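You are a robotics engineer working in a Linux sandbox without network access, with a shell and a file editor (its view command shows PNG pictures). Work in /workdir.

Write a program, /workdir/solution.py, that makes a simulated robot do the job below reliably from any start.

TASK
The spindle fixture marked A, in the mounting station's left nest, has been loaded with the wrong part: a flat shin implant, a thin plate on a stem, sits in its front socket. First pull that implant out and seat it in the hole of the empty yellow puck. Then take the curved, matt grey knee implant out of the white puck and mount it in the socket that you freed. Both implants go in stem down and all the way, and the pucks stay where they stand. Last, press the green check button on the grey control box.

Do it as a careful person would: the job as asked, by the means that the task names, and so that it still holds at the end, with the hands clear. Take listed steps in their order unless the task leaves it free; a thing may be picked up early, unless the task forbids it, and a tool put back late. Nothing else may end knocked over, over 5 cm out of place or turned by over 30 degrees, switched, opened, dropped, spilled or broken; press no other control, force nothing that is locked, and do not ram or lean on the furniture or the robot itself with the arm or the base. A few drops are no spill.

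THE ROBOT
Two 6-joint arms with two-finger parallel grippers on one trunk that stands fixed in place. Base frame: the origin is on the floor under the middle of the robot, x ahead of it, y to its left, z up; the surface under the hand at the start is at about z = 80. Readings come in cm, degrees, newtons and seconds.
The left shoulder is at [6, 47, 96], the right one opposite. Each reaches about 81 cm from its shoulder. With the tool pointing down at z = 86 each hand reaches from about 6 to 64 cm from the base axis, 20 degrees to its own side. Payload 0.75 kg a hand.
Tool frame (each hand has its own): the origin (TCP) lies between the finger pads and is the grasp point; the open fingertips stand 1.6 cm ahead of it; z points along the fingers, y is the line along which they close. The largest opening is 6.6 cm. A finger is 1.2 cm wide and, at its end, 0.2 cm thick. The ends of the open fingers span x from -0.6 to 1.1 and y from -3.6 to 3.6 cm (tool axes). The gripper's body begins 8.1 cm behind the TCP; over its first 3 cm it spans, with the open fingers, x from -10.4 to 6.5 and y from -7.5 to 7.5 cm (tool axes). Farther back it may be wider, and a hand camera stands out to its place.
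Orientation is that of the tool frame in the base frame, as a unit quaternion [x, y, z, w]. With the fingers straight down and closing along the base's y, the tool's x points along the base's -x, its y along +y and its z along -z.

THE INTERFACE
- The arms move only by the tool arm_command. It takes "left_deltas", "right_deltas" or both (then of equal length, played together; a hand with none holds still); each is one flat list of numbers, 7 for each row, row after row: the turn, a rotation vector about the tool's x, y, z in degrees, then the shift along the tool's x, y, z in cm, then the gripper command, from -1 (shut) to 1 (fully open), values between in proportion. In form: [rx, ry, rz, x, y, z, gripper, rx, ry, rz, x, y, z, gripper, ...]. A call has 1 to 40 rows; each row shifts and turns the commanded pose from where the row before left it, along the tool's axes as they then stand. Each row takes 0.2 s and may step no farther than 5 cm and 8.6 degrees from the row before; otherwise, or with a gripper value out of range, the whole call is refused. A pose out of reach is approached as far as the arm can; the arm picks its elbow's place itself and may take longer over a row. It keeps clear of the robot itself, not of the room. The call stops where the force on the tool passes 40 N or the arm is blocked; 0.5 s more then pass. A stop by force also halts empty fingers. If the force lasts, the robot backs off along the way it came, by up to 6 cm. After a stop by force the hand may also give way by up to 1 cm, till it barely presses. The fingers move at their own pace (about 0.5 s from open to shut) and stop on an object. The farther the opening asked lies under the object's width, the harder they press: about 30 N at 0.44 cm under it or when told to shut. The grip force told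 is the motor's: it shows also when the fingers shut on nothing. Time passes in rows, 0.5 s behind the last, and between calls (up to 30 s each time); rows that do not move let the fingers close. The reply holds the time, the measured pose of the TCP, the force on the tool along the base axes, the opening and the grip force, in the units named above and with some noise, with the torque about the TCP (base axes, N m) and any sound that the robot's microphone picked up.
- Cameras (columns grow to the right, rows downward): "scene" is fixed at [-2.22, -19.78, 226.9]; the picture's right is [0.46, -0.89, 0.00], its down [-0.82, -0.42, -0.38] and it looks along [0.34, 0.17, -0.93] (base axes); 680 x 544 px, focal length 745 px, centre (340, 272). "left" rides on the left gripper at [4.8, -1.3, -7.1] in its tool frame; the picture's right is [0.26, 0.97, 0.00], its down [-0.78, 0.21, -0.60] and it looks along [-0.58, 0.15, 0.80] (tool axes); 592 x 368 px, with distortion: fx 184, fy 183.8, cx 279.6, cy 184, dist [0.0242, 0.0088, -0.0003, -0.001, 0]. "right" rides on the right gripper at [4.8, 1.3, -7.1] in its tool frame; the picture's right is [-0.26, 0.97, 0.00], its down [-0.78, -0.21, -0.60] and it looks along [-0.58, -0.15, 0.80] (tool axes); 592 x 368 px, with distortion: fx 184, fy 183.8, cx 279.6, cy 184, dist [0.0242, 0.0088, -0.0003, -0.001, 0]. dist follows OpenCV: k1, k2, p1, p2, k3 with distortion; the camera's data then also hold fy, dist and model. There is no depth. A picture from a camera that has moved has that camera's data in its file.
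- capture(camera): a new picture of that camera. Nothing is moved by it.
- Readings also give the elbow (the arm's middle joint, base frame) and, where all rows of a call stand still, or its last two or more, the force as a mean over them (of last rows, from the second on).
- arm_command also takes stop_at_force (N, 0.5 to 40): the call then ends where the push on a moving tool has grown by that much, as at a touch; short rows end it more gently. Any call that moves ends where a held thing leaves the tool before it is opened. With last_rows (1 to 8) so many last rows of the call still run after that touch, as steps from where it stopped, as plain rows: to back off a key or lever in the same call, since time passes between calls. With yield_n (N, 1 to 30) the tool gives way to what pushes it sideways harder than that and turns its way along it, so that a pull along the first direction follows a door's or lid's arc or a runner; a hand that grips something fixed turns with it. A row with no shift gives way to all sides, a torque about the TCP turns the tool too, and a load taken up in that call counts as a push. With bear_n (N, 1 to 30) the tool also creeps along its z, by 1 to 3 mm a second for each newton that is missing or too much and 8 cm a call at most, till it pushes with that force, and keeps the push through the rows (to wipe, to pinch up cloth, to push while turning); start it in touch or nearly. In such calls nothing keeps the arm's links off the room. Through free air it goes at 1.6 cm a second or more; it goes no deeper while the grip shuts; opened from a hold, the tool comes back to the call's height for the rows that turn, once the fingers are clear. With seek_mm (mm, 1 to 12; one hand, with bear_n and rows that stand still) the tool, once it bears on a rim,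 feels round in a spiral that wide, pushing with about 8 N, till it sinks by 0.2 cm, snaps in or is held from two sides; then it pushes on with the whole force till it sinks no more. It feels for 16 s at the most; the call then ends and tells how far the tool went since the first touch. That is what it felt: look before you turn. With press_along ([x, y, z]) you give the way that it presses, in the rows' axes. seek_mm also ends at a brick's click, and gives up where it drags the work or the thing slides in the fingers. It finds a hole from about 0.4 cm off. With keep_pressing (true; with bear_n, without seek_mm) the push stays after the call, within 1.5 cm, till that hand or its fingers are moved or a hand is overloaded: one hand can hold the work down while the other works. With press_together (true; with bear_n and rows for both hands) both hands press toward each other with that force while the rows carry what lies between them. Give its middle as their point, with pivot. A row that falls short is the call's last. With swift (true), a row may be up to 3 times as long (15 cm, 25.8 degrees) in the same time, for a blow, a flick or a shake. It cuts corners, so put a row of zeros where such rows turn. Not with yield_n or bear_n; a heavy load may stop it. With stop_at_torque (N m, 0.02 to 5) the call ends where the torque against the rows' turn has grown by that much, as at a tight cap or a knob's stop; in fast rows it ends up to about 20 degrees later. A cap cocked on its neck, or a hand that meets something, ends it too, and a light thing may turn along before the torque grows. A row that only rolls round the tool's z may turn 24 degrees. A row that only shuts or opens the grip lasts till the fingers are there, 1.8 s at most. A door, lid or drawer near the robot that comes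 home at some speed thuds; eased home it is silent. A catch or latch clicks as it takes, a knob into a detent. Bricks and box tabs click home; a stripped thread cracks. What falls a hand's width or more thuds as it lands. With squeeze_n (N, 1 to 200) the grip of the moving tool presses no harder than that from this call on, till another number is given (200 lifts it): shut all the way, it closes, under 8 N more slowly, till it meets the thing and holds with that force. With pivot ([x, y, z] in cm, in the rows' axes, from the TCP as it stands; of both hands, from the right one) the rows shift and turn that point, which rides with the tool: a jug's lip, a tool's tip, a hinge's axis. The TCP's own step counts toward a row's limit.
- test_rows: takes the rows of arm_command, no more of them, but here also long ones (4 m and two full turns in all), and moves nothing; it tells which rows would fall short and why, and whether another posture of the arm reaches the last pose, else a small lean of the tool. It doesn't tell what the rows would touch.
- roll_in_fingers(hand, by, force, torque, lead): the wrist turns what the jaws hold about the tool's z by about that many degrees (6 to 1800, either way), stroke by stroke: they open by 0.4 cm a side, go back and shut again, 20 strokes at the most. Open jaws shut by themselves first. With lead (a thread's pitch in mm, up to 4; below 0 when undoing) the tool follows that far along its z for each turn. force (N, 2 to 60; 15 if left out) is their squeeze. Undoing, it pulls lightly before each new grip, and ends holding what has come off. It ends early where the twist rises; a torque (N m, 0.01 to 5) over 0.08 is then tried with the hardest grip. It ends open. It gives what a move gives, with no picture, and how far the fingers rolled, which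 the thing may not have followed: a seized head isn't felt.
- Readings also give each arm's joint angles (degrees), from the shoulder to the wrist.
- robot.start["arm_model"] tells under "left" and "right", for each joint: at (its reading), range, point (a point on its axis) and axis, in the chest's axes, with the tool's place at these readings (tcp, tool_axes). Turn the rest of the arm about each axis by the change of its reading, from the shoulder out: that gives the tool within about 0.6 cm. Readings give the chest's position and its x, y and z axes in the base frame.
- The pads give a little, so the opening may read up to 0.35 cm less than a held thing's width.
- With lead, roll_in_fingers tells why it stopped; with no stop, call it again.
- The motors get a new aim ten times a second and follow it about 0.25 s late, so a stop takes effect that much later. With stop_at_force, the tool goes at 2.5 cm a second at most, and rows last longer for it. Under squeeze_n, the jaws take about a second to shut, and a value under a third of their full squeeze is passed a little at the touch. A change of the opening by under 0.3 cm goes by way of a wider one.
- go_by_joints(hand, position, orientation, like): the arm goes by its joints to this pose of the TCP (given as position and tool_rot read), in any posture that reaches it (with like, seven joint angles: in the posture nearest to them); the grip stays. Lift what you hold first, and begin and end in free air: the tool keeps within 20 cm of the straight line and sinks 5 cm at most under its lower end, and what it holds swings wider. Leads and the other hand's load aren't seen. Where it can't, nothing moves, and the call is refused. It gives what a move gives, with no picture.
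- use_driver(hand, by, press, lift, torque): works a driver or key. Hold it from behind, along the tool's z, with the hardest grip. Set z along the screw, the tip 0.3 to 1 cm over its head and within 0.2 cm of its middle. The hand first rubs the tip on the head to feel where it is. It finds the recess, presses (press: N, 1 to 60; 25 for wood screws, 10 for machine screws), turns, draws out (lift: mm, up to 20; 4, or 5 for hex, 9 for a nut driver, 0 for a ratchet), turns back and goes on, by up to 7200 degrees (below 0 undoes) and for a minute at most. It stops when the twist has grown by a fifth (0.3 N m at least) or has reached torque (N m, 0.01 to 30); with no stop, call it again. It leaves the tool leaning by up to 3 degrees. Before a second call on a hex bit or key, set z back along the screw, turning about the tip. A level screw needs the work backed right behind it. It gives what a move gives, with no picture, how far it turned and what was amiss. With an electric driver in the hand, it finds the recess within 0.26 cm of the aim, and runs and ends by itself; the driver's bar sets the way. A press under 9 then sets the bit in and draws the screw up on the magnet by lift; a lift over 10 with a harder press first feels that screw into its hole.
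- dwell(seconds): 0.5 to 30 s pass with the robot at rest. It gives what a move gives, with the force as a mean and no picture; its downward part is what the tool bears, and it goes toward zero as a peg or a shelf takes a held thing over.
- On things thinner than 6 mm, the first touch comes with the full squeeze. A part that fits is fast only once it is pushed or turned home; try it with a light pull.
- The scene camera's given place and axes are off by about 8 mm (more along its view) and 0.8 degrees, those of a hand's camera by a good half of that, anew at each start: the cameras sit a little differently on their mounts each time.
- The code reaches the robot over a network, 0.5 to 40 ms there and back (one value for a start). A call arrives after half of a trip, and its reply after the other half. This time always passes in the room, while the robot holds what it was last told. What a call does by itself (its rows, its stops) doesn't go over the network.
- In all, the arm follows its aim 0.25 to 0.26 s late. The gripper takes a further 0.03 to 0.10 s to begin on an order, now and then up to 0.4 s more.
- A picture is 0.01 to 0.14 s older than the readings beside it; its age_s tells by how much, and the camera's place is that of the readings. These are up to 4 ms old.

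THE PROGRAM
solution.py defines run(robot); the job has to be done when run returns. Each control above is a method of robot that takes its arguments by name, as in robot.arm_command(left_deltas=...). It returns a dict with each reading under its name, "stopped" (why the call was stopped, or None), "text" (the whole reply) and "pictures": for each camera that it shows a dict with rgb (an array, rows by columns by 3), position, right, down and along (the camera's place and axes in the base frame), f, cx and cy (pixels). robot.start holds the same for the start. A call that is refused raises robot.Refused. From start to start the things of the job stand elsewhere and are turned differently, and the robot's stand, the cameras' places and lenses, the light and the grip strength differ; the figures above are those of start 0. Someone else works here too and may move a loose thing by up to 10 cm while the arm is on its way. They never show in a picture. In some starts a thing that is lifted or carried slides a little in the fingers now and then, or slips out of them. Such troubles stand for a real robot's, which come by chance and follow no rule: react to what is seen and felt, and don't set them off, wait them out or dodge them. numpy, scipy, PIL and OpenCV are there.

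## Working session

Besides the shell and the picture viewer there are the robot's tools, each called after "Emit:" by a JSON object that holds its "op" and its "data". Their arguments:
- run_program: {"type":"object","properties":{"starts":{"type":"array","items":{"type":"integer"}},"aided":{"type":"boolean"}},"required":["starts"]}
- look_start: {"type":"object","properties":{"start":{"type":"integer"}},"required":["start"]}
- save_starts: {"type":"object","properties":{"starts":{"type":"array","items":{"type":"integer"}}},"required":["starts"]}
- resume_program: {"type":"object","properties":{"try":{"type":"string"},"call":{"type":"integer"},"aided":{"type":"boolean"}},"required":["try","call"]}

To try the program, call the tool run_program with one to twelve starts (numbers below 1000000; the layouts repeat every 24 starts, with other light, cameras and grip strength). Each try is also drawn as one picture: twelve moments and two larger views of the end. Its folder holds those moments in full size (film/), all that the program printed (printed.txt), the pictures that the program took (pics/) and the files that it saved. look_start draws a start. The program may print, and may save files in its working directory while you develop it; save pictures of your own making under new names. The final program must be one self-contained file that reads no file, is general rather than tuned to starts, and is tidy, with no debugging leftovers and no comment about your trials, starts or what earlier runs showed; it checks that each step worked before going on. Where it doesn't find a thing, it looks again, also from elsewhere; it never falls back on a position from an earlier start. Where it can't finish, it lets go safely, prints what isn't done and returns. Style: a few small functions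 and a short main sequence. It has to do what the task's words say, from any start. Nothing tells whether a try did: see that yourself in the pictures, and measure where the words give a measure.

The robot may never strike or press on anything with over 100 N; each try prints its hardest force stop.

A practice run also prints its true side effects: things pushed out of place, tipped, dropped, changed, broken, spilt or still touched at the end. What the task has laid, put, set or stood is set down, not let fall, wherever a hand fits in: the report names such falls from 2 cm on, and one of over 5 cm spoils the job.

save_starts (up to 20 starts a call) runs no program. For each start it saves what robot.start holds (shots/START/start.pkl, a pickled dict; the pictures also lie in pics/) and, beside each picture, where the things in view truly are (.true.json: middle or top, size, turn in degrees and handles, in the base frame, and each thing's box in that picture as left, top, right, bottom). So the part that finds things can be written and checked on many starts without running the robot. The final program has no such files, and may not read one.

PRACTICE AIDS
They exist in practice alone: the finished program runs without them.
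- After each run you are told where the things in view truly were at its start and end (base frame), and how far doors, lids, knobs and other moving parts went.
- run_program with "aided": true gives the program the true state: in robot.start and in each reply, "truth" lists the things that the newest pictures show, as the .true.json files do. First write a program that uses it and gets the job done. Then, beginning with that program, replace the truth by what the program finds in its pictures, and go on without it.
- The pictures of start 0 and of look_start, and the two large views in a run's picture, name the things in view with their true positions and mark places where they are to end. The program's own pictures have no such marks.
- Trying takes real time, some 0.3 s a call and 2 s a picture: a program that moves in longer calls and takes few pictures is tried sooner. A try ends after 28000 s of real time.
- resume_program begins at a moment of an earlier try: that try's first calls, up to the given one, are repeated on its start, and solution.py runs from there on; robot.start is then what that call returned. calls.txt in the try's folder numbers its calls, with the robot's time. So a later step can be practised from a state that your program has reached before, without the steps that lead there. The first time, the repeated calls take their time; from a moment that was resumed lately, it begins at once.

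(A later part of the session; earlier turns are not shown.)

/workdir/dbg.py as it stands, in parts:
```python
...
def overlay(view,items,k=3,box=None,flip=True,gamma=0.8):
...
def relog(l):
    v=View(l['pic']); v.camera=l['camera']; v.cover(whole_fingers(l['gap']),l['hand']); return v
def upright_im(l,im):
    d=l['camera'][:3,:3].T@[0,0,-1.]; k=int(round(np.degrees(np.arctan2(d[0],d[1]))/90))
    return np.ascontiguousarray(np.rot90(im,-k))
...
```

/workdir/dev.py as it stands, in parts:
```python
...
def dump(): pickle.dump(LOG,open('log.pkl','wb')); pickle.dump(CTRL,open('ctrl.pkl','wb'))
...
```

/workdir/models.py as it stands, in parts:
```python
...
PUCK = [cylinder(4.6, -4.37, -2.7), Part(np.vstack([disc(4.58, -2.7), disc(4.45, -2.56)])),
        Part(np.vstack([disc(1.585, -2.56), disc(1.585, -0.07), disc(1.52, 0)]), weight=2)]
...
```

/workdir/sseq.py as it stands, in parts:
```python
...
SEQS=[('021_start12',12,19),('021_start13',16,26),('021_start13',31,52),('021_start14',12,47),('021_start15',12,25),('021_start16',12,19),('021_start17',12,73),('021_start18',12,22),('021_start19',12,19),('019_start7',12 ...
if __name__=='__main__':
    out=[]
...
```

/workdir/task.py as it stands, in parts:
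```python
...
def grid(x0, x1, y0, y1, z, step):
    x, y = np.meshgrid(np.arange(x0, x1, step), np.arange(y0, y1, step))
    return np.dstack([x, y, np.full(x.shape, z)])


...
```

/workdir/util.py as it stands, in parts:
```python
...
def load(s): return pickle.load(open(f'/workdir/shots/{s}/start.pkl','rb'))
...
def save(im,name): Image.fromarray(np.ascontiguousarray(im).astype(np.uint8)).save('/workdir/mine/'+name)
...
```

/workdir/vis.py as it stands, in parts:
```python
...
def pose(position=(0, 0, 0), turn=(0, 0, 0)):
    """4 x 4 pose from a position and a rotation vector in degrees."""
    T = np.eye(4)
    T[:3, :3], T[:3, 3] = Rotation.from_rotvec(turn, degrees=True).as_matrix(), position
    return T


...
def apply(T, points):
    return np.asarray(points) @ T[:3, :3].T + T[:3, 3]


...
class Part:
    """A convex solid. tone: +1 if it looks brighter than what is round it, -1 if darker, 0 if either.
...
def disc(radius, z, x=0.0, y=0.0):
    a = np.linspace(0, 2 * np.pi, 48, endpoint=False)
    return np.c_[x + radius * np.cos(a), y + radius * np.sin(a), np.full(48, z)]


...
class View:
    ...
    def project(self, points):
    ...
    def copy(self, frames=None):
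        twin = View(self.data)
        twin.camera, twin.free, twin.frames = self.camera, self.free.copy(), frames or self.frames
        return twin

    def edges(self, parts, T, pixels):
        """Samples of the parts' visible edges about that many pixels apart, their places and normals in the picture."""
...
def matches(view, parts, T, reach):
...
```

View /workdir/mine/a.png

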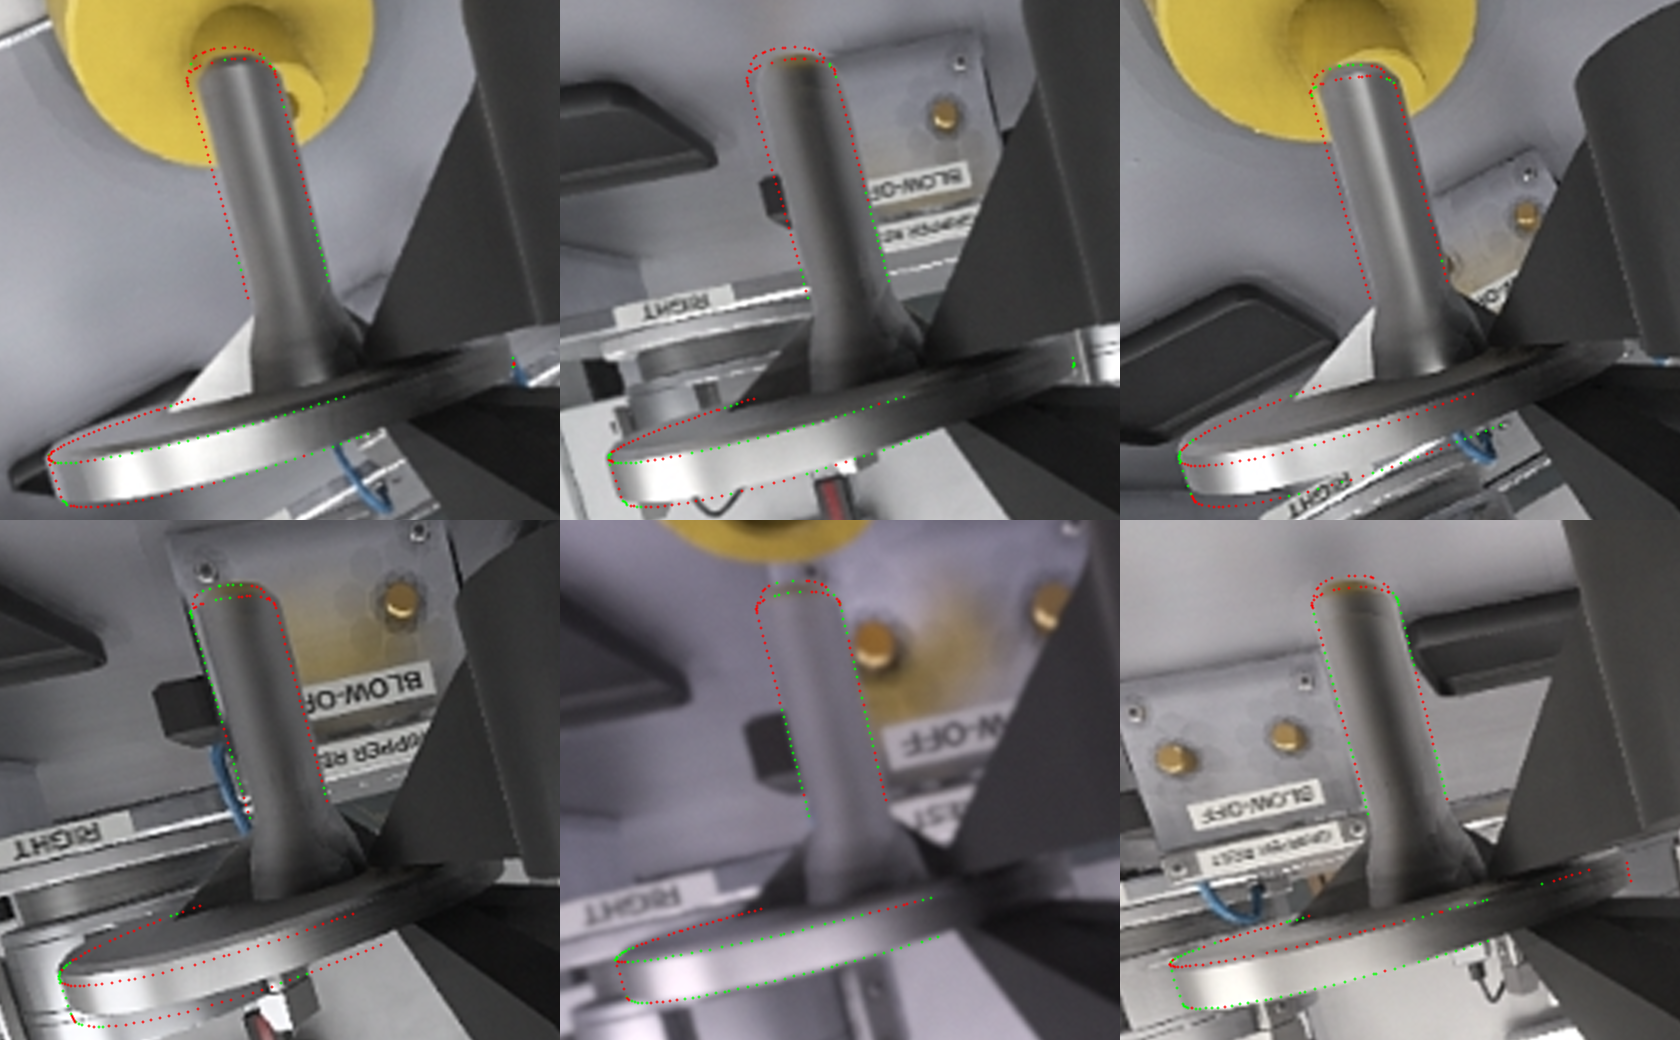

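```bash
cd /workdir && cat > z3.py <<'E'
from dbg import *
import sys
ims=[]
for run,i in (('021_start17',15),('021_start14',15),('021_start12',15),('021_start16',15)):
    l=pickle.load(open(f'runs/{run}/log.pkl','rb'))[i]; v=relog(l); f=l['fits'][0]; v.free=np.unpackbits(f[3]).reshape(v.free.shape)
    k=3.6; im=overlay(v,[(PUCK,f[1])],k,None,flip=False,gamma=1)
    for p in v.project(apply(f[1],disc(0.7,0)))[::2]: cv2.circle(im,tuple(int(round(x)) for x in (p+0.5)*k-0.5),1,(0,255,255),-1)
    c=v.project(apply(f[1],[0,0,-2]))*k
    ims.append(upright_im(l,cv2.getRectSubPix(im,(560,760),(float(round(c[0])),float(round(c[1]))))))
save(grid(ims,2),'a.png')
E
python z3.py
```

```text
(no output)
```

View /workdir/mine/a.png

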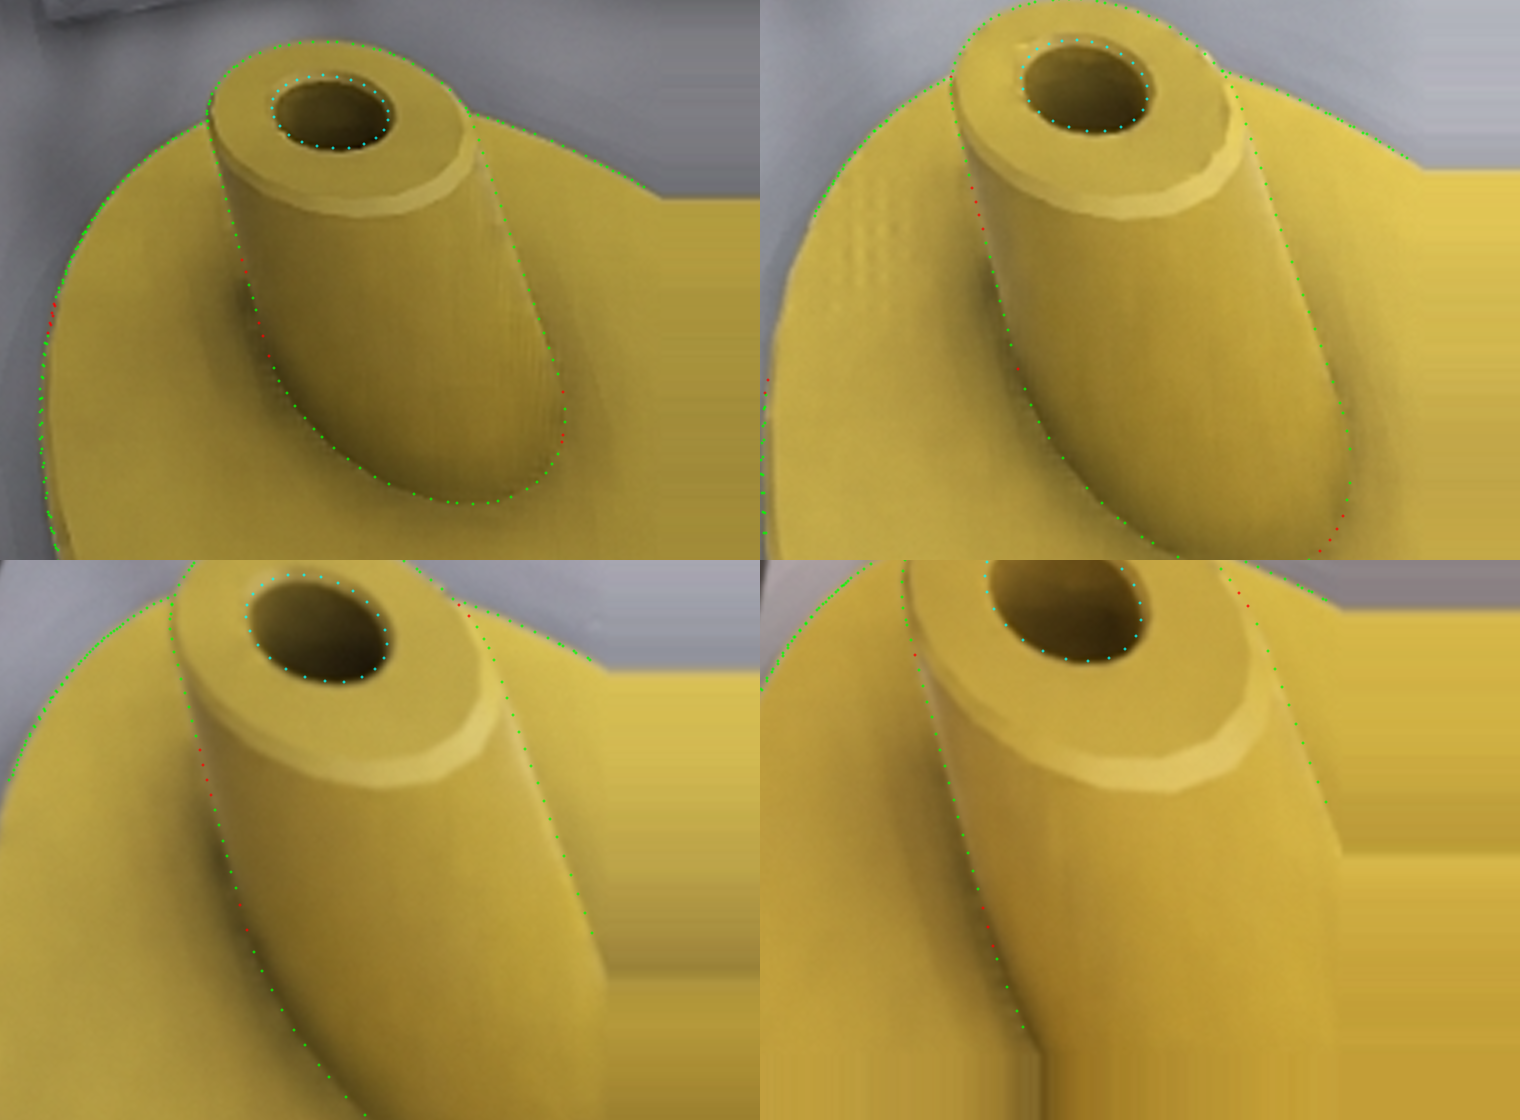

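```bash
cd /workdir && cat > pfit.py <<'E'
from dbg import *
from scipy.spatial import cKDTree
P0=dict(R=4.6,zb=-4.37,zt=-2.56,cb=0.14,rb=1.585,ct=0.13,rh=0.7,zh=0.0,zf=-2.56)
SIG={k:0.08 for k in P0}; SIG['R']=0.005; SIG['zb']=0.02
def puck(p):
    return [Part(np.vstack([disc(p['R'],p['zb']),disc(p['R'],p['zt']-p['cb']),disc(p['R']-p['cb'],p['zt'])])),
        Part(np.vstack([disc(p['rb'],p['zt']),disc(p['rb'],-p['ct']),disc(p['rb']-p['ct'],0)]),weight=2),
        Part(np.vstack([disc(p['rh'],p['zh']+0.004),disc(p['rh']-0.02,p['zh'])]),tone=-1,weight=3)]
def targets(v,parts,H,reach):
    edge,uv,n,off,tr=matches(v,parts,H,reach); k=tr>0.2
    return (uv+off[:,None]*n)[k],(tr*edge[:,10])[k]
def dist(v,parts,H,q):
    e,uv,n=v.edges(parts,H,1.0); j=cKDTree(uv).query(q)[1]; return np.sum((q-uv[j])*n[j],1)
if __name__=='__main__':
    V=[];H0=[]
    for k in range(12,20):
        L=pickle.load(open(f'runs/021_start{k}/log.pkl','rb'))
        c=[l for l in L if l.get('fits') and len(l['fits'][0][0])==3 and abs(l['fits'][0][0][0][0][:,0].max()-4.6)<0.1 and l['fits'][0][2]>0.6][:7]
        for l in c[0:1]+c[2:6]:
            v=relog(l); f=l['fits'][0]; v.free=np.unpackbits(f[3]).reshape(v.free.shape); V.append(v); H0.append(f[1])
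    X=np.zeros((len(V),6)); p=dict(P0); keys=list(P0); ps=np.array([.2,.2,.2,.7,.7,.1])
    for reach in (4,3,2,2,2):
        parts=puck(p); pert=[puck({**p,k:p[k]+0.016}) for k in keys]; n=len(keys)+6*len(V); A=np.zeros((n,n)); b=np.zeros(n); rr=[]
        for m,v in enumerate(V):
            Hof=lambda x:H0[m]@pose(x[:3],x[3:]); H=Hof(X[m]); q,tr=targets(v,parts,H,reach); d=dist(v,parts,H,q); J=np.zeros((len(q),n))
            for k,pp in enumerate(pert): J[:,k]=(d-dist(v,pp,H,q))/0.016*SIG[keys[k]]
            for k in range(6): J[:,len(keys)+6*m+k]=(d-dist(v,parts,Hof(X[m]+np.eye(6)[k]*ps*0.1),q))/0.1
            w=0.3*tr/(1+(d/(reach/3))**2)**2*(np.abs(J).max(1)<15); A+=J.T@(w[:,None]*J); b+=J.T@(w*d); rr.append(np.median(abs(d)))
        x0=np.r_[[(p[k]-P0[k])/SIG[k] for k in keys],(X/ps).ravel()]
        dx=np.linalg.solve(A+np.eye(n),b-x0)
        for k,key in enumerate(keys): p[key]+=dx[k]*SIG[key]
        X+=dx[len(keys):].reshape(-1,6)*ps; print(reach,np.mean(rr))
    print({k:round(float(v),3) for k,v in p.items()}); print(X.mean(0),X.std(0))
    pickle.dump(p,open('mine/pp.pkl','wb'))
    ims=[]
    for m in (0,2,25,27):
        v=V[m]; T=H0[m]@pose(X[m,:3],X[m,3:]); k=3.6; im=overlay(v,[(puck(p),T)],k,None,flip=False,gamma=1); c=v.project(apply(T,[0,0,-1]))*k
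        ims.append(np.rot90(cv2.getRectSubPix(im,(440,600),(float(round(c[0])),float(round(c[1])))),-1).copy())
    save(grid(ims,2),'a.png')
E
python pfit.py
```

```text
4 0.3386683214457483
3 0.19799188757572117
2 0.16582850254720996
2 0.18926653534177806
2 0.1586810526750663
{'R': 4.6, 'zb': -4.376, 'zt': -2.591, 'cb': 0.167, 'rb': 1.59, 'ct': 0.109, 'rh': 0.7, 'zh': -0.025, 'zf': -2.56}
[ 0.01 -0.    0.02  0.06 -0.12  0.  ] [0.01 0.   0.01 0.07 0.08 0.  ]
```

View /workdir/mine/a.png

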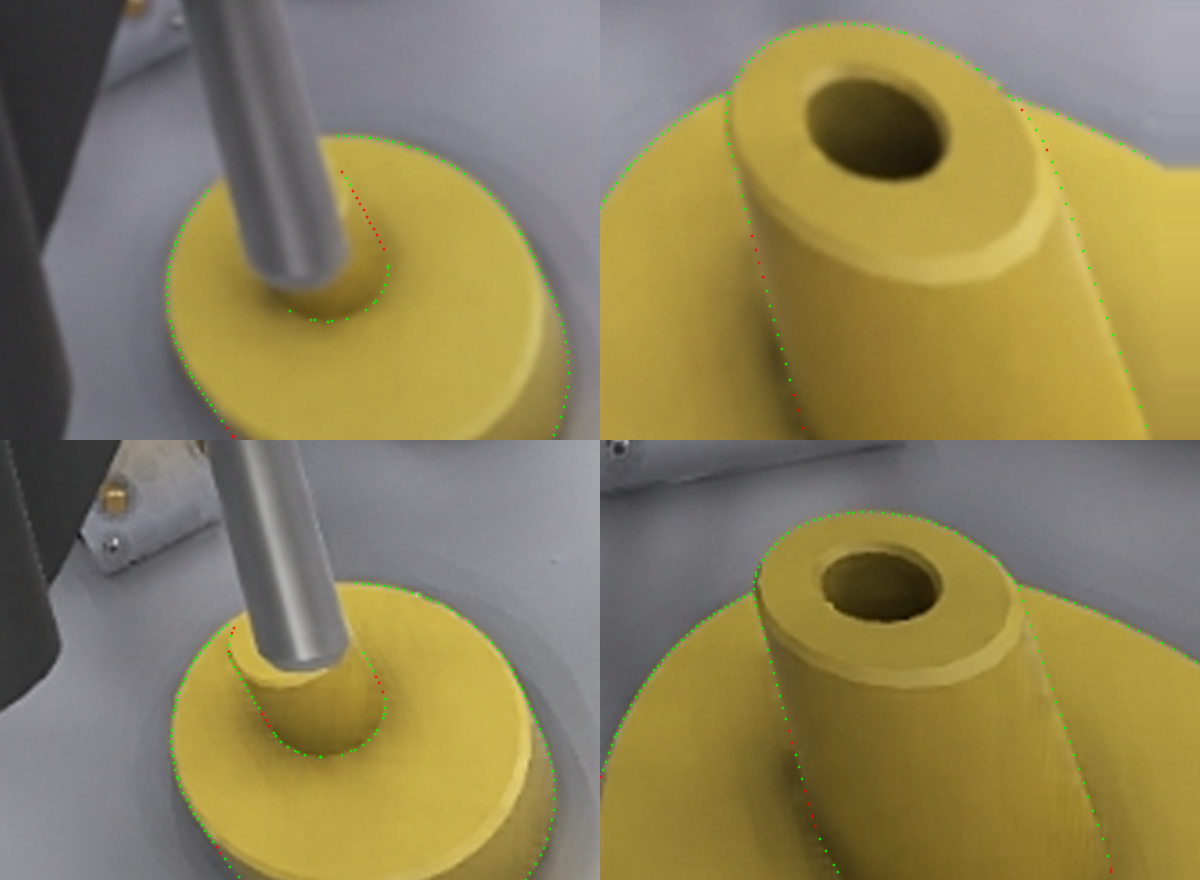

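```bash
cd /workdir && python an7.py 021 shin | cut -c1-150 | sed 's/on plane \[[^]]*\]//; s/  */ /g'
```

```text
021_start12
18 est [ 0.11 -0.02 -0.67] true mid [ 0.2 -0.08 -0.7 ] tilt 3 eye [-8.3 -3. 3.5] [-5 -6 8] [0.76 0.6 ]
021_start13
18 est [0.25 0.24 0.04] true mid [0.66 0.31 0. ] tilt 3 eye [-8.2 -3.1 4.1] [-7 -4 12] [0.8 0.63]
23 est [-0.1 0.12 0.05] true mid [0.36 0.24 0. ] tilt 4 eye [-8.4 -3.1 4.3] [-8 -4 12] [0.81 0.59]
26 est [0.24 0.17 0.02] true mid [0.72 0.21 0. ] tilt 3 eye [-8.2 -3.1 4.1] [-8 -5 14] [0.82 0.67]
36 est [ 0.19 0.06 -0.03] true mid [0.63 0.18 0. ] tilt 3 eye [-8.7 -3.3 4.1] [-7 -4 12] [0.82 0.69]
40 est [ 0.03 0.15 -0.03] true mid [0.49 0.21 0. ] tilt 3 eye [-8.8 -3.2 4.2] [-8 -6 12] [0.82 0.65]
44 est [ 0.14 -0. -0.03] true mid [0.55 0.11 0. ] tilt 3 eye [-8.7 -3.3 4.2] [-8 -4 14] [0.82 0.63]
53 est [-0.09 0.11 -0.7 ] true mid [ 0.15 0. -0.7 ] tilt 3 eye [-9. -3.3 3.6] [-6 -7 7] [0.81 0.65]
021_start14
19 est [ 0.07 -0.03 -0.05] true mid [-0.02 -0.11 0. ] tilt 2 eye [-8.8 -3.5 3.8] [-6 -5 12] [0.83 0.72]
23 est [-0.03 0.03 -0.05] true mid [-0.07 -0.02 0. ] tilt 4 eye [-8.8 -3.4 4. ] [ 1 7 13] [0.82 0.74]
27 est [ 0.13 -0.14 -0.06] true mid [ 0.03 -0.19 0. ] tilt 4 eye [-8.7 -3.5 4. ] [-9 -6 15] [0.83 0.72]
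38 est [-0.01 0. -0.05] true mid [-0.07 -0.02 0. ] tilt 3 eye [-8.8 -3.3 3.9] [-8 -6 16] [0.84 0.72]
43 est [-0.15 0. -0.05] true mid [-0.16 -0.08 0. ] tilt 4 eye [-8.9 -3.3 4. ] [ 1 4 14] [0.82 0.72]
48 est [ 0.14 -0.01 -0.73] true mid [ 0.12 -0.14 -0.7 ] tilt 4 eye [-8.6 -3.5 3.5] [-6 -8 7] [0.83 0.68]
021_start15
19 est [ 0.04 0.13 -0.03] true mid [-0.04 0.12 0. ] tilt 2 eye [-9.4 -3.1 3.9] [-6 -9 13] [0.87 0.76]
22 est [ 0.01 0.03 -0.03] true mid [0.01 0.03 0. ] tilt 3 eye [-9.4 -3.2 4. ] [ -5 -11 11] [0.84 0.76]
25 est [ 0.15 0.02 -0.75] true mid [ 0.24 0.05 -0.7 ] tilt 2 eye [-9.2 -3.2 3.4] [ -3 -10 7] [0.8 0.81]
021_start16
18 est [ 0.09 0.04 -0.68] true mid [ 0.15 0. -0.6 ] tilt 2 eye [-7.9 -2.7 3.3] [ -4 -10 7] [0.72 0.65]
021_start17
19 est [ 0. 0.03 -0.08] true mid [0.01 0.04 0. ] tilt 4 eye [-9.4 -3.2 3.5] [-8 -7 13] [0.84 0.68]
22 est [-0.21 0.1 -0.06] true mid [-0.12 0.07 0. ] tilt 4 eye [-9.5 -3. 3.5] [-8 -8 16] [0.86 0.68]
25 est [ 0.01 -0.09 -0.1 ] true mid [ 0.06 -0.05 0. ] tilt 4 eye [-9.3 -3.2 3.5] [-7 -8 13] [0.82 0.66]
34 est [ 0.08 0.02 -0.09] true mid [ 0.07 -0.06 0. ] tilt 4 eye [-9.4 -3.1 3.5] [ -6 -10 13] [0.84 0.68]
37 est [-0.17 -0.04 -0.12] true mid [-0.07 -0.03 0. ] tilt 4 eye [-9.5 -3.1 3.5] [-9 -8 14] [0.85 0.67]
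40 est [ 0.03 -0.03 -0.13] true mid [0.15 0. 0. ] tilt 4 eye [-9.3 -3.1 3.4] [-9 -8 15] [0.84 0.67]
49 est [ 0.09 0.03 -0.09] true mid [0.01 0.02 0. ] tilt 4 eye [-9.3 -3.1 3.5] [-5 -6 12] [0.86 0.65]
52 est [-0.06 0.08 -0.07] true mid [-0.13 0.03 0. ] tilt 4 eye [-9.5 -3.1 3.5] [ -9 -10 13] [0.87 0.66]
55 est [ 0.08 0.01 -0.08] true mid [0.01 0.02 0. ] tilt 4 eye [-9.3 -3.1 3.5] [ 1 3 10] [0.85 0.69]
64 est [ 0.08 -0.04 -0.08] true mid [0.01 0.01 0. ] tilt 4 eye [-9.3 -3.1 3.4] [-8 -9 13] [0.85 0.64]
69 est [-0.12 -0. -0.07] true mid [-0.13 0.01 0. ] tilt 4 eye [-9.5 -3. 3.6] [ 0 2 12] [0.87 0.69]
74 est [ 0.33 0.04 -0.67] true mid [ 0.22 -0.07 -0.6 ] tilt 3 eye [-9.2 -3.1 2.8] [-8 -7 6] [0.84 0.69]
021_start18
18 est [-0.03 -0.15 -0.01] true mid [ 0.06 -0.05 0. ] tilt 3 eye [-8.2 -3.2 4.1] [ -6 -12 16] [0.81 0.59]
22 est [-0.09 -0. -0.77] true mid [ 0.07 -0.05 -0.8 ] tilt 3 eye [-8.2 -3.2 3.4] [ -6 -11 6] [0.77 0.66]
021_start19
18 est [ 0.04 -0.01 -0.66] true mid [ 0.15 0. -0.6 ] tilt 2 eye [-8.2 -3.1 3.3] [-6 -8 7] [0.85 0.71]
```

```bash
cd /workdir && ls && cat vis.py
```

```text
__pycache__
an1.py
an2.py
an3.py
an4.py
an5.py
an6.py
an7.py
an8.py
an9.py
arm.py
ba.py
dbg.py
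dev.py
dev.txt
devlib.py
ev1.py
ev2.py
ev3.py
exp.py
geo0.py
geo1.py
geo2.py
geo3.py
geo4.py
geo5.py
geo6.py
geo7.py
geo8.py
ik.py
kback.py
kev.py
kev2.py
kfit.py
kseq.py
kview.py
mine
mk.sh
models.py
pfit.py
pics
rep.py
runs
seq.py
shots
solution.py
sseq.py
start0
t1.py
t2.py
t3.py
task.py
task_exp.py
task_exp2.py
task_v17.py
task_v2.py
task_v21.py
util.py
vis.py
z2.py
z3.py
zoom.py
from functools import cached_property

import cv2
import numpy as np
from scipy.ndimage import map_coordinates
from scipy.spatial import ConvexHull
from scipy.spatial.transform import Rotation

UP = np.array([0.0, 0.0, 1.0])


def pose(position=(0, 0, 0), turn=(0, 0, 0)):
    """4 x 4 pose from a position and a rotation vector in degrees."""
    T = np.eye(4)
    T[:3, :3], T[:3, 3] = Rotation.from_rotvec(turn, degrees=True).as_matrix(), position
    return T


def inv(T):
    return np.linalg.inv(T)


def apply(T, points):
    return np.asarray(points) @ T[:3, :3].T + T[:3, 3]


def turn_of(T):
    return Rotation.from_matrix(T[:3, :3]).as_rotvec(degrees=True)


def unit(v):
    return v / (np.linalg.norm(v, axis=-1, keepdims=True) + 1e-12)


class Part:
    """A convex solid. tone: +1 if it looks brighter than what is round it, -1 if darker, 0 if either.

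    Edges longer than span only bridge a hollow of the real thing."""

    def __init__(self, points, tone=0, weight=1.0, span=np.inf):
        self.points, self.tone, self.weight, self.span = np.array(points, float), tone, weight, span
        hull = ConvexHull(self.points)
        self.planes = np.unique(hull.equations.round(6), axis=0)
        face, corner = np.nonzero(hull.neighbors > np.arange(len(hull.neighbors))[:, None])
        n1, n2 = hull.equations[face, :3], hull.equations[hull.neighbors[face, corner], :3]
        a, b = (self.points[hull.simplices[face, (corner + k) % 3]] for k in (1, 2))
        real = (np.sum(n1 * n2, 1) < 0.99999) & (np.linalg.norm(b - a, axis=1) < span)
        self.n1, self.n2, self.a, self.b = n1[real], n2[real], a[real], b[real]

    def outline(self, eye, spacing):
        """Rows of point, tangent, outward direction, tone and weight on its silhouette and sharp edges."""
        front1, front2 = (np.sum((eye - self.a) * n, 1) > 0 for n in (self.n1, self.n2))
        sharp = np.sum(self.n1 * self.n2, 1) < 0.5
        shown = np.nonzero((front1 != front2) | (sharp & front1))[0]
        ends = np.cumsum(np.linalg.norm(self.b - self.a, axis=1)[shown])
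        at = np.arange(spacing / 2, ends[-1], spacing)
        i = np.searchsorted(ends, at)
        e = shown[i]
        along = unit(self.b - self.a)[e]
        tone = self.tone * (front1 != front2)[e]
        return np.c_[self.b[e] - along * (ends[i] - at)[:, None], along, unit(self.n1 + self.n2)[e],
                     tone, np.full(len(e), self.weight)]

    def hides(self, points, eye):
        start = points @ self.planes[:, :3].T + self.planes[:, 3] + 0.01
        rate = self.planes[:, :3] @ eye + self.planes[:, 3] + 0.01 - start
        t = -start / np.where(rate == 0, 1e-9, rate)
        return np.where(rate < 0, t, 0).max(1) < np.where(rate >= 0, t, 1).min(1)


def outline(parts, eye, spacing):
    rows = []
    for part in (p for p in parts if p.weight):
        edge = part.outline(eye, spacing)
        for other in (p for p in parts if p is not part):
            edge = edge[~other.hides(edge[:, :3], eye)]
        rows.append(edge)
    return np.vstack(rows)


def disc(radius, z, x=0.0, y=0.0):
    a = np.linspace(0, 2 * np.pi, 48, endpoint=False)
    return np.c_[x + radius * np.cos(a), y + radius * np.sin(a), np.full(48, z)]


def cylinder(radius, z0, z1, x=0.0, y=0.0, **look):
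    return Part(np.vstack([disc(radius, z0, x, y), disc(radius, z1, x, y)]), **look)


def label(x, half_width, z0, z1, y=0.0, **look):
    return Part([[x + dx, y + dy, z] for dx in (0, 0.004) for dy in (-half_width, half_width) for z in (z0, z1)], **look)


class View:
    """A picture with its camera. With further frames, edges count by how many of the frames show them."""

    def __init__(self, picture):
        self.data = picture
        self.frames = [picture['rgb'].astype(np.float32)]
        self.camera = np.eye(4)
        self.camera[:3] = np.transpose([picture[k] for k in ('right', 'down', 'along', 'position')])
        self.free = np.zeros(picture['rgb'].shape[:2], np.uint8)
        self.free[4:-4, 4:-4] = 1

    def project(self, points):
        c = (np.asarray(points) - self.camera[:3, 3]) @ self.camera[:3, :3]
        x, y = (np.clip(c[..., k] / np.maximum(c[..., 2], 0.1), -4, 4) for k in (0, 1))
        k1, k2, p1, p2, _ = self.data.get('dist', [0] * 5)
        r2 = x * x + y * y
        gain = 1 + k1 * r2 + k2 * r2 * r2
        x, y = x * gain + 2 * p1 * x * y + p2 * (r2 + 2 * x * x), y * gain + p1 * (r2 + 2 * y * y) + 2 * p2 * x * y
        return np.stack([self.data['cx'] + self.data['f'] * x, self.data['cy'] + self.data.get('fy', self.data['f']) * y], -1)

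    def rays(self, uv):
        d = self.data
        K = np.array([[d['f'], 0, d['cx']], [0, d.get('fy', d['f']), d['cy']], [0, 0, 1]])
        xy = cv2.undistortPoints(np.reshape(uv, (-1, 1, 2)).astype(float), K, np.array(d.get('dist', [0] * 5), float))[:, 0]
        return np.c_[xy, np.ones(len(xy))] @ self.camera[:3, :3].T

    def levelling_turn(self, doubt):
        """The turn of the camera, of about doubt degrees, that puts the station's straight edges along the base axes."""
        ends = cv2.createLineSegmentDetector().detect(cv2.cvtColor(self.data['rgb'], cv2.COLOR_RGB2GRAY))[0].reshape(-1, 2, 2)
        length = np.linalg.norm(ends[:, 0] - ends[:, 1], axis=1)
        keep = (length > 12) & self.is_free(ends.mean(1))
        planes = unit(np.cross(self.rays(ends[keep, 0]), self.rays(ends[keep, 1])))
        rng, best = np.random.default_rng(0), np.zeros(3)
        for spread, scale in ((doubt + 1, 1.5), (1.5, 0.8), (0.5, 0.5), (0.15, 0.5)):
            turns = best + rng.normal(size=(1500, 3)) * spread
            miss = np.degrees(np.abs(planes @ Rotation.from_rotvec(turns, degrees=True).as_matrix().transpose(0, 2, 1)).min(2))
            score = np.exp(-0.5 * (miss / scale) ** 2) @ np.minimum(length[keep], 80) - 60 * np.sum((turns / doubt) ** 2, 1)
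            best = turns[score.argmax()]
        return best

    def cover(self, parts, T, margin=3):
        """Leave out what these parts hide."""
        for part in parts:
            hull = cv2.convexHull(self.project(apply(T, part.points)).round().astype(np.int32))
            cv2.fillConvexPoly(self.free, hull, 0)
            cv2.polylines(self.free, [hull], True, 0, 2 * margin + 1)
        return self

    @property
    def rgb(self):
        return self.frames[-1]

    def copy(self, frames=None):
        twin = View(self.data)
        twin.camera, twin.free, twin.frames = self.camera, self.free.copy(), frames or self.frames
        return twin

    def edges(self, parts, T, pixels):
        """Samples of the parts' visible edges about that many pixels apart, their places and normals in the picture."""
        eye = apply(inv(T), self.camera[:3, 3])
        middle = np.mean([p.points.mean(0) for p in parts], 0)
        edge = outline(parts, eye, pixels * np.linalg.norm(eye - middle) / self.data['f'])
        uv = self.project(apply(T, edge[:, :3]))
        along, out = (self.project(apply(T, edge[:, :3] + 0.01 * edge[:, k:k + 3])) - uv for k in (3, 6))
        normal = unit(along[:, ::-1] * [1, -1])
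        return edge, uv, normal * np.where(np.sum(normal * out, 1) < 0, -1, 1)[:, None]

    def is_free(self, uv):
        return map_coordinates(self.free, [uv[..., 1], uv[..., 0]], order=0) > 0

    @cached_property
    def edge_layers(self):
        """Its thin edges at three blurs, by the direction in which it brightens (16 layers), then regardless of sign (8)."""
        layers = np.zeros((16, *self.free.shape), np.float32)
        for rgb in self.frames:
            smooth = cv2.GaussianBlur(rgb, None, 0.7)
            gx, gy = cv2.Sobel(smooth, cv2.CV_32F, 1, 0) / 8, cv2.Sobel(smooth, cv2.CV_32F, 0, 1) / 8
            channel = np.argmax(gx ** 2 + gy ** 2, 2)[..., None]
            gx, gy = (np.take_along_axis(g, channel, 2)[..., 0] for g in (gx, gy))
            thin = cv2.Canny((gx * 50).astype(np.int16), (gy * 50).astype(np.int16), 70, 130, L2gradient=True) * self.free > 0
            strength, angle = np.minimum(np.hypot(gx, gy)[thin] / 6, 1), np.arctan2(gy, gx)[thin]
            layers[:, thin] += strength * np.exp(14 * (np.cos(angle - np.arange(16)[:, None] * np.pi / 8) - 1)) / len(self.frames)
        layers = np.concatenate([layers, layers[:8] + layers[8:]])
        return {blur: np.array([cv2.GaussianBlur(m, None, blur) for m in layers]) for blur in (3.0, 1.8, 1.0)}

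    def steps(self, uv, normal, tone, reach):
        """Offset along each normal to the likeliest brightness step, and that step's height per pixel."""
        s = np.arange(-reach - 1, reach + 1.01, 0.5)
        lines = [((uv + side * normal[:, ::-1] * [1, -1])[:, None] + s[:, None] * normal[:, None]).astype(np.float32)
                 for side in (-1.5, -0.75, 0, 0.75, 1.5)]
        across = np.array([np.mean([cv2.remap(rgb, at, None, cv2.INTER_LINEAR) for at in lines], 0) for rgb in self.frames])
        slope = (across[:, :, :-3] - across[:, :, 3:]) / 1.5
        height = np.mean(np.sqrt(np.sqrt(np.mean(slope ** 2, 3)) * (slope.sum(3) * tone[:, None] >= 0)), 0) ** 2
        s, low, mid, high = (s[2:-2][:-1] + 0.25), height[:, :-2], height[:, 1:-1], height[:, 2:]
        merit = np.minimum(mid, 12) * (1 + mid / 200) * (mid >= low) * (mid >= high) * np.exp(-0.5 * (s / (0.6 * reach)) ** 2)
        pick = np.arange(len(uv)), merit.argmax(1)
        shift = 0.25 * (high - low)[pick] / np.maximum((2 * mid - low - high)[pick], 1e-6)
        return s[pick[1]] + np.clip(shift, -0.25, 0.25), mid[pick] * (merit[pick] > 0)


def matches(view, parts, T, reach):
    edge, uv, normal = view.edges(parts, T, 2.0)
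    free = view.is_free(uv)
    edge, uv, normal = edge[free], uv[free], normal[free]
    if len(edge) == 0:
        return edge, uv, normal, np.zeros(0), np.zeros(0)
    offset, height = view.steps(uv, normal, edge[:, 9], reach)
    return edge, uv, normal, offset, np.clip((height - 1) / 4, 0, 1)


def refine(view, parts, T, spread, reaches=(6, 4, 3, 2, 2)):
    """Fit the pose to the picture's edges; spread is how far off T may be (cm and degrees, own axes).

    Returns the pose and the share of the expected edges that the picture shows."""
    x, share = np.zeros(6), 0.0
    for reach in reaches:
        now = T @ pose(x[:3], x[3:])
        edge, uv, normal, offset, trust = matches(view, parts, now, reach)
        if len(edge) < 25:
            return T, 0.0
        J = np.transpose([np.sum((view.project(apply(now @ pose(d[:3], d[3:]), edge[:, :3])) - uv) * normal, 1) / 0.01
                          for d in np.eye(6) * 0.01])
        dx, prior = np.zeros(6), np.diag(4 / np.square(spread))
        for scale in (reach, reach / 2, reach / 4, reach / 4):
            w = trust * edge[:, 10] / (1 + ((offset - J @ dx) / scale) ** 2) ** 2
            dx = np.linalg.solve(J.T @ (w[:, None] * J) + prior, J.T @ (w * offset) - prior @ x)
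        x += dx
        share = np.average(trust * np.exp(-0.5 * ((offset - J @ dx) / 0.7) ** 2), weights=edge[:, 10])
    return T @ pose(x[:3], x[3:]), share


def likely_poses(view, parts, T, spread, count):
    """Of count poses up to twice spread away from T, the few whose edges suit the picture best, with their scores."""
    rng = np.random.default_rng(0)
    edge, _, normal = view.edges(parts, T, 2.0)
    pick = rng.choice(len(edge), 200, p=edge[:, 10] / edge[:, 10].sum())
    edge, normal = edge[pick], normal[pick]
    bins = np.round(np.arctan2(normal[:, 1], normal[:, 0]) / (np.pi / 8)).astype(int) % 16
    layer = np.where(edge[:, 9] == 0, 16 + bins % 8, np.where(edge[:, 9] < 0, bins, (bins + 8) % 16))
    tries = rng.uniform(-2, 2, (count, 6)) * spread
    for blur, layers in view.edge_layers.items():
        turned = edge[:, :3] @ Rotation.from_rotvec(tries[:, 3:], degrees=True).as_matrix().transpose(0, 2, 1)
        uv = view.project(apply(T, turned + tries[:, None, :3])).round().astype(int)
        u, v = np.clip(uv[..., 0], 0, layers.shape[2] - 1), np.clip(uv[..., 1], 0, layers.shape[1] - 1)
        score = np.sum(layers[layer, v, u] * view.free[v, u], 1) / np.maximum(view.free[v, u].sum(1), 140)
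        best = np.argsort(-score)[:40]
        found, places = tries[best], uv[best]
        tries = np.repeat(found, 25, 0) + rng.normal(size=(1000, 6)) * spread * 0.05 * blur * (np.arange(1000) % 25 > 0)[:, None]
    distinct = [0]
    for i in range(40):
        if len(distinct) < 4 and np.abs(places[i] - places[distinct]).max((1, 2)).min() > 3:
            distinct.append(i)
    return [(score[best[i]], T @ pose(found[i, :3], found[i, 3:])) for i in distinct]


def search(view, parts, guesses, spread, count=1500):
    """The best fit of the parts round any of the guessed poses."""
    poses = sorted((p for T in guesses for p in likely_poses(view, parts, T, np.array(spread), count)), key=lambda p: -p[0])
    return max((refine(view, parts, T, spread) for _, T in poses[:6]), key=lambda fit: fit[1])


def coloured_spot(view, tint, places, radius):
    """In a grid of places, the middle of the disc that stands out most by this tint, and by how much it does."""
    uv = view.project(places).astype(np.float32)
    rgb = cv2.remap(view.rgb, uv, None, cv2.INTER_LINEAR)
    share = np.min(rgb @ np.transpose(tint), 2) / (rgb.mean(2) + 60) * view.is_free(uv)
    cells = radius / np.linalg.norm(places[0, 0] - places[0, 1])
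    merit = cv2.GaussianBlur(share, None, 0.6 * cells) - cv2.GaussianBlur(share, None, 2 * cells)
    best = np.unravel_index(merit.argmax(), merit.shape)
    return pose(places[best]), merit[best]
```

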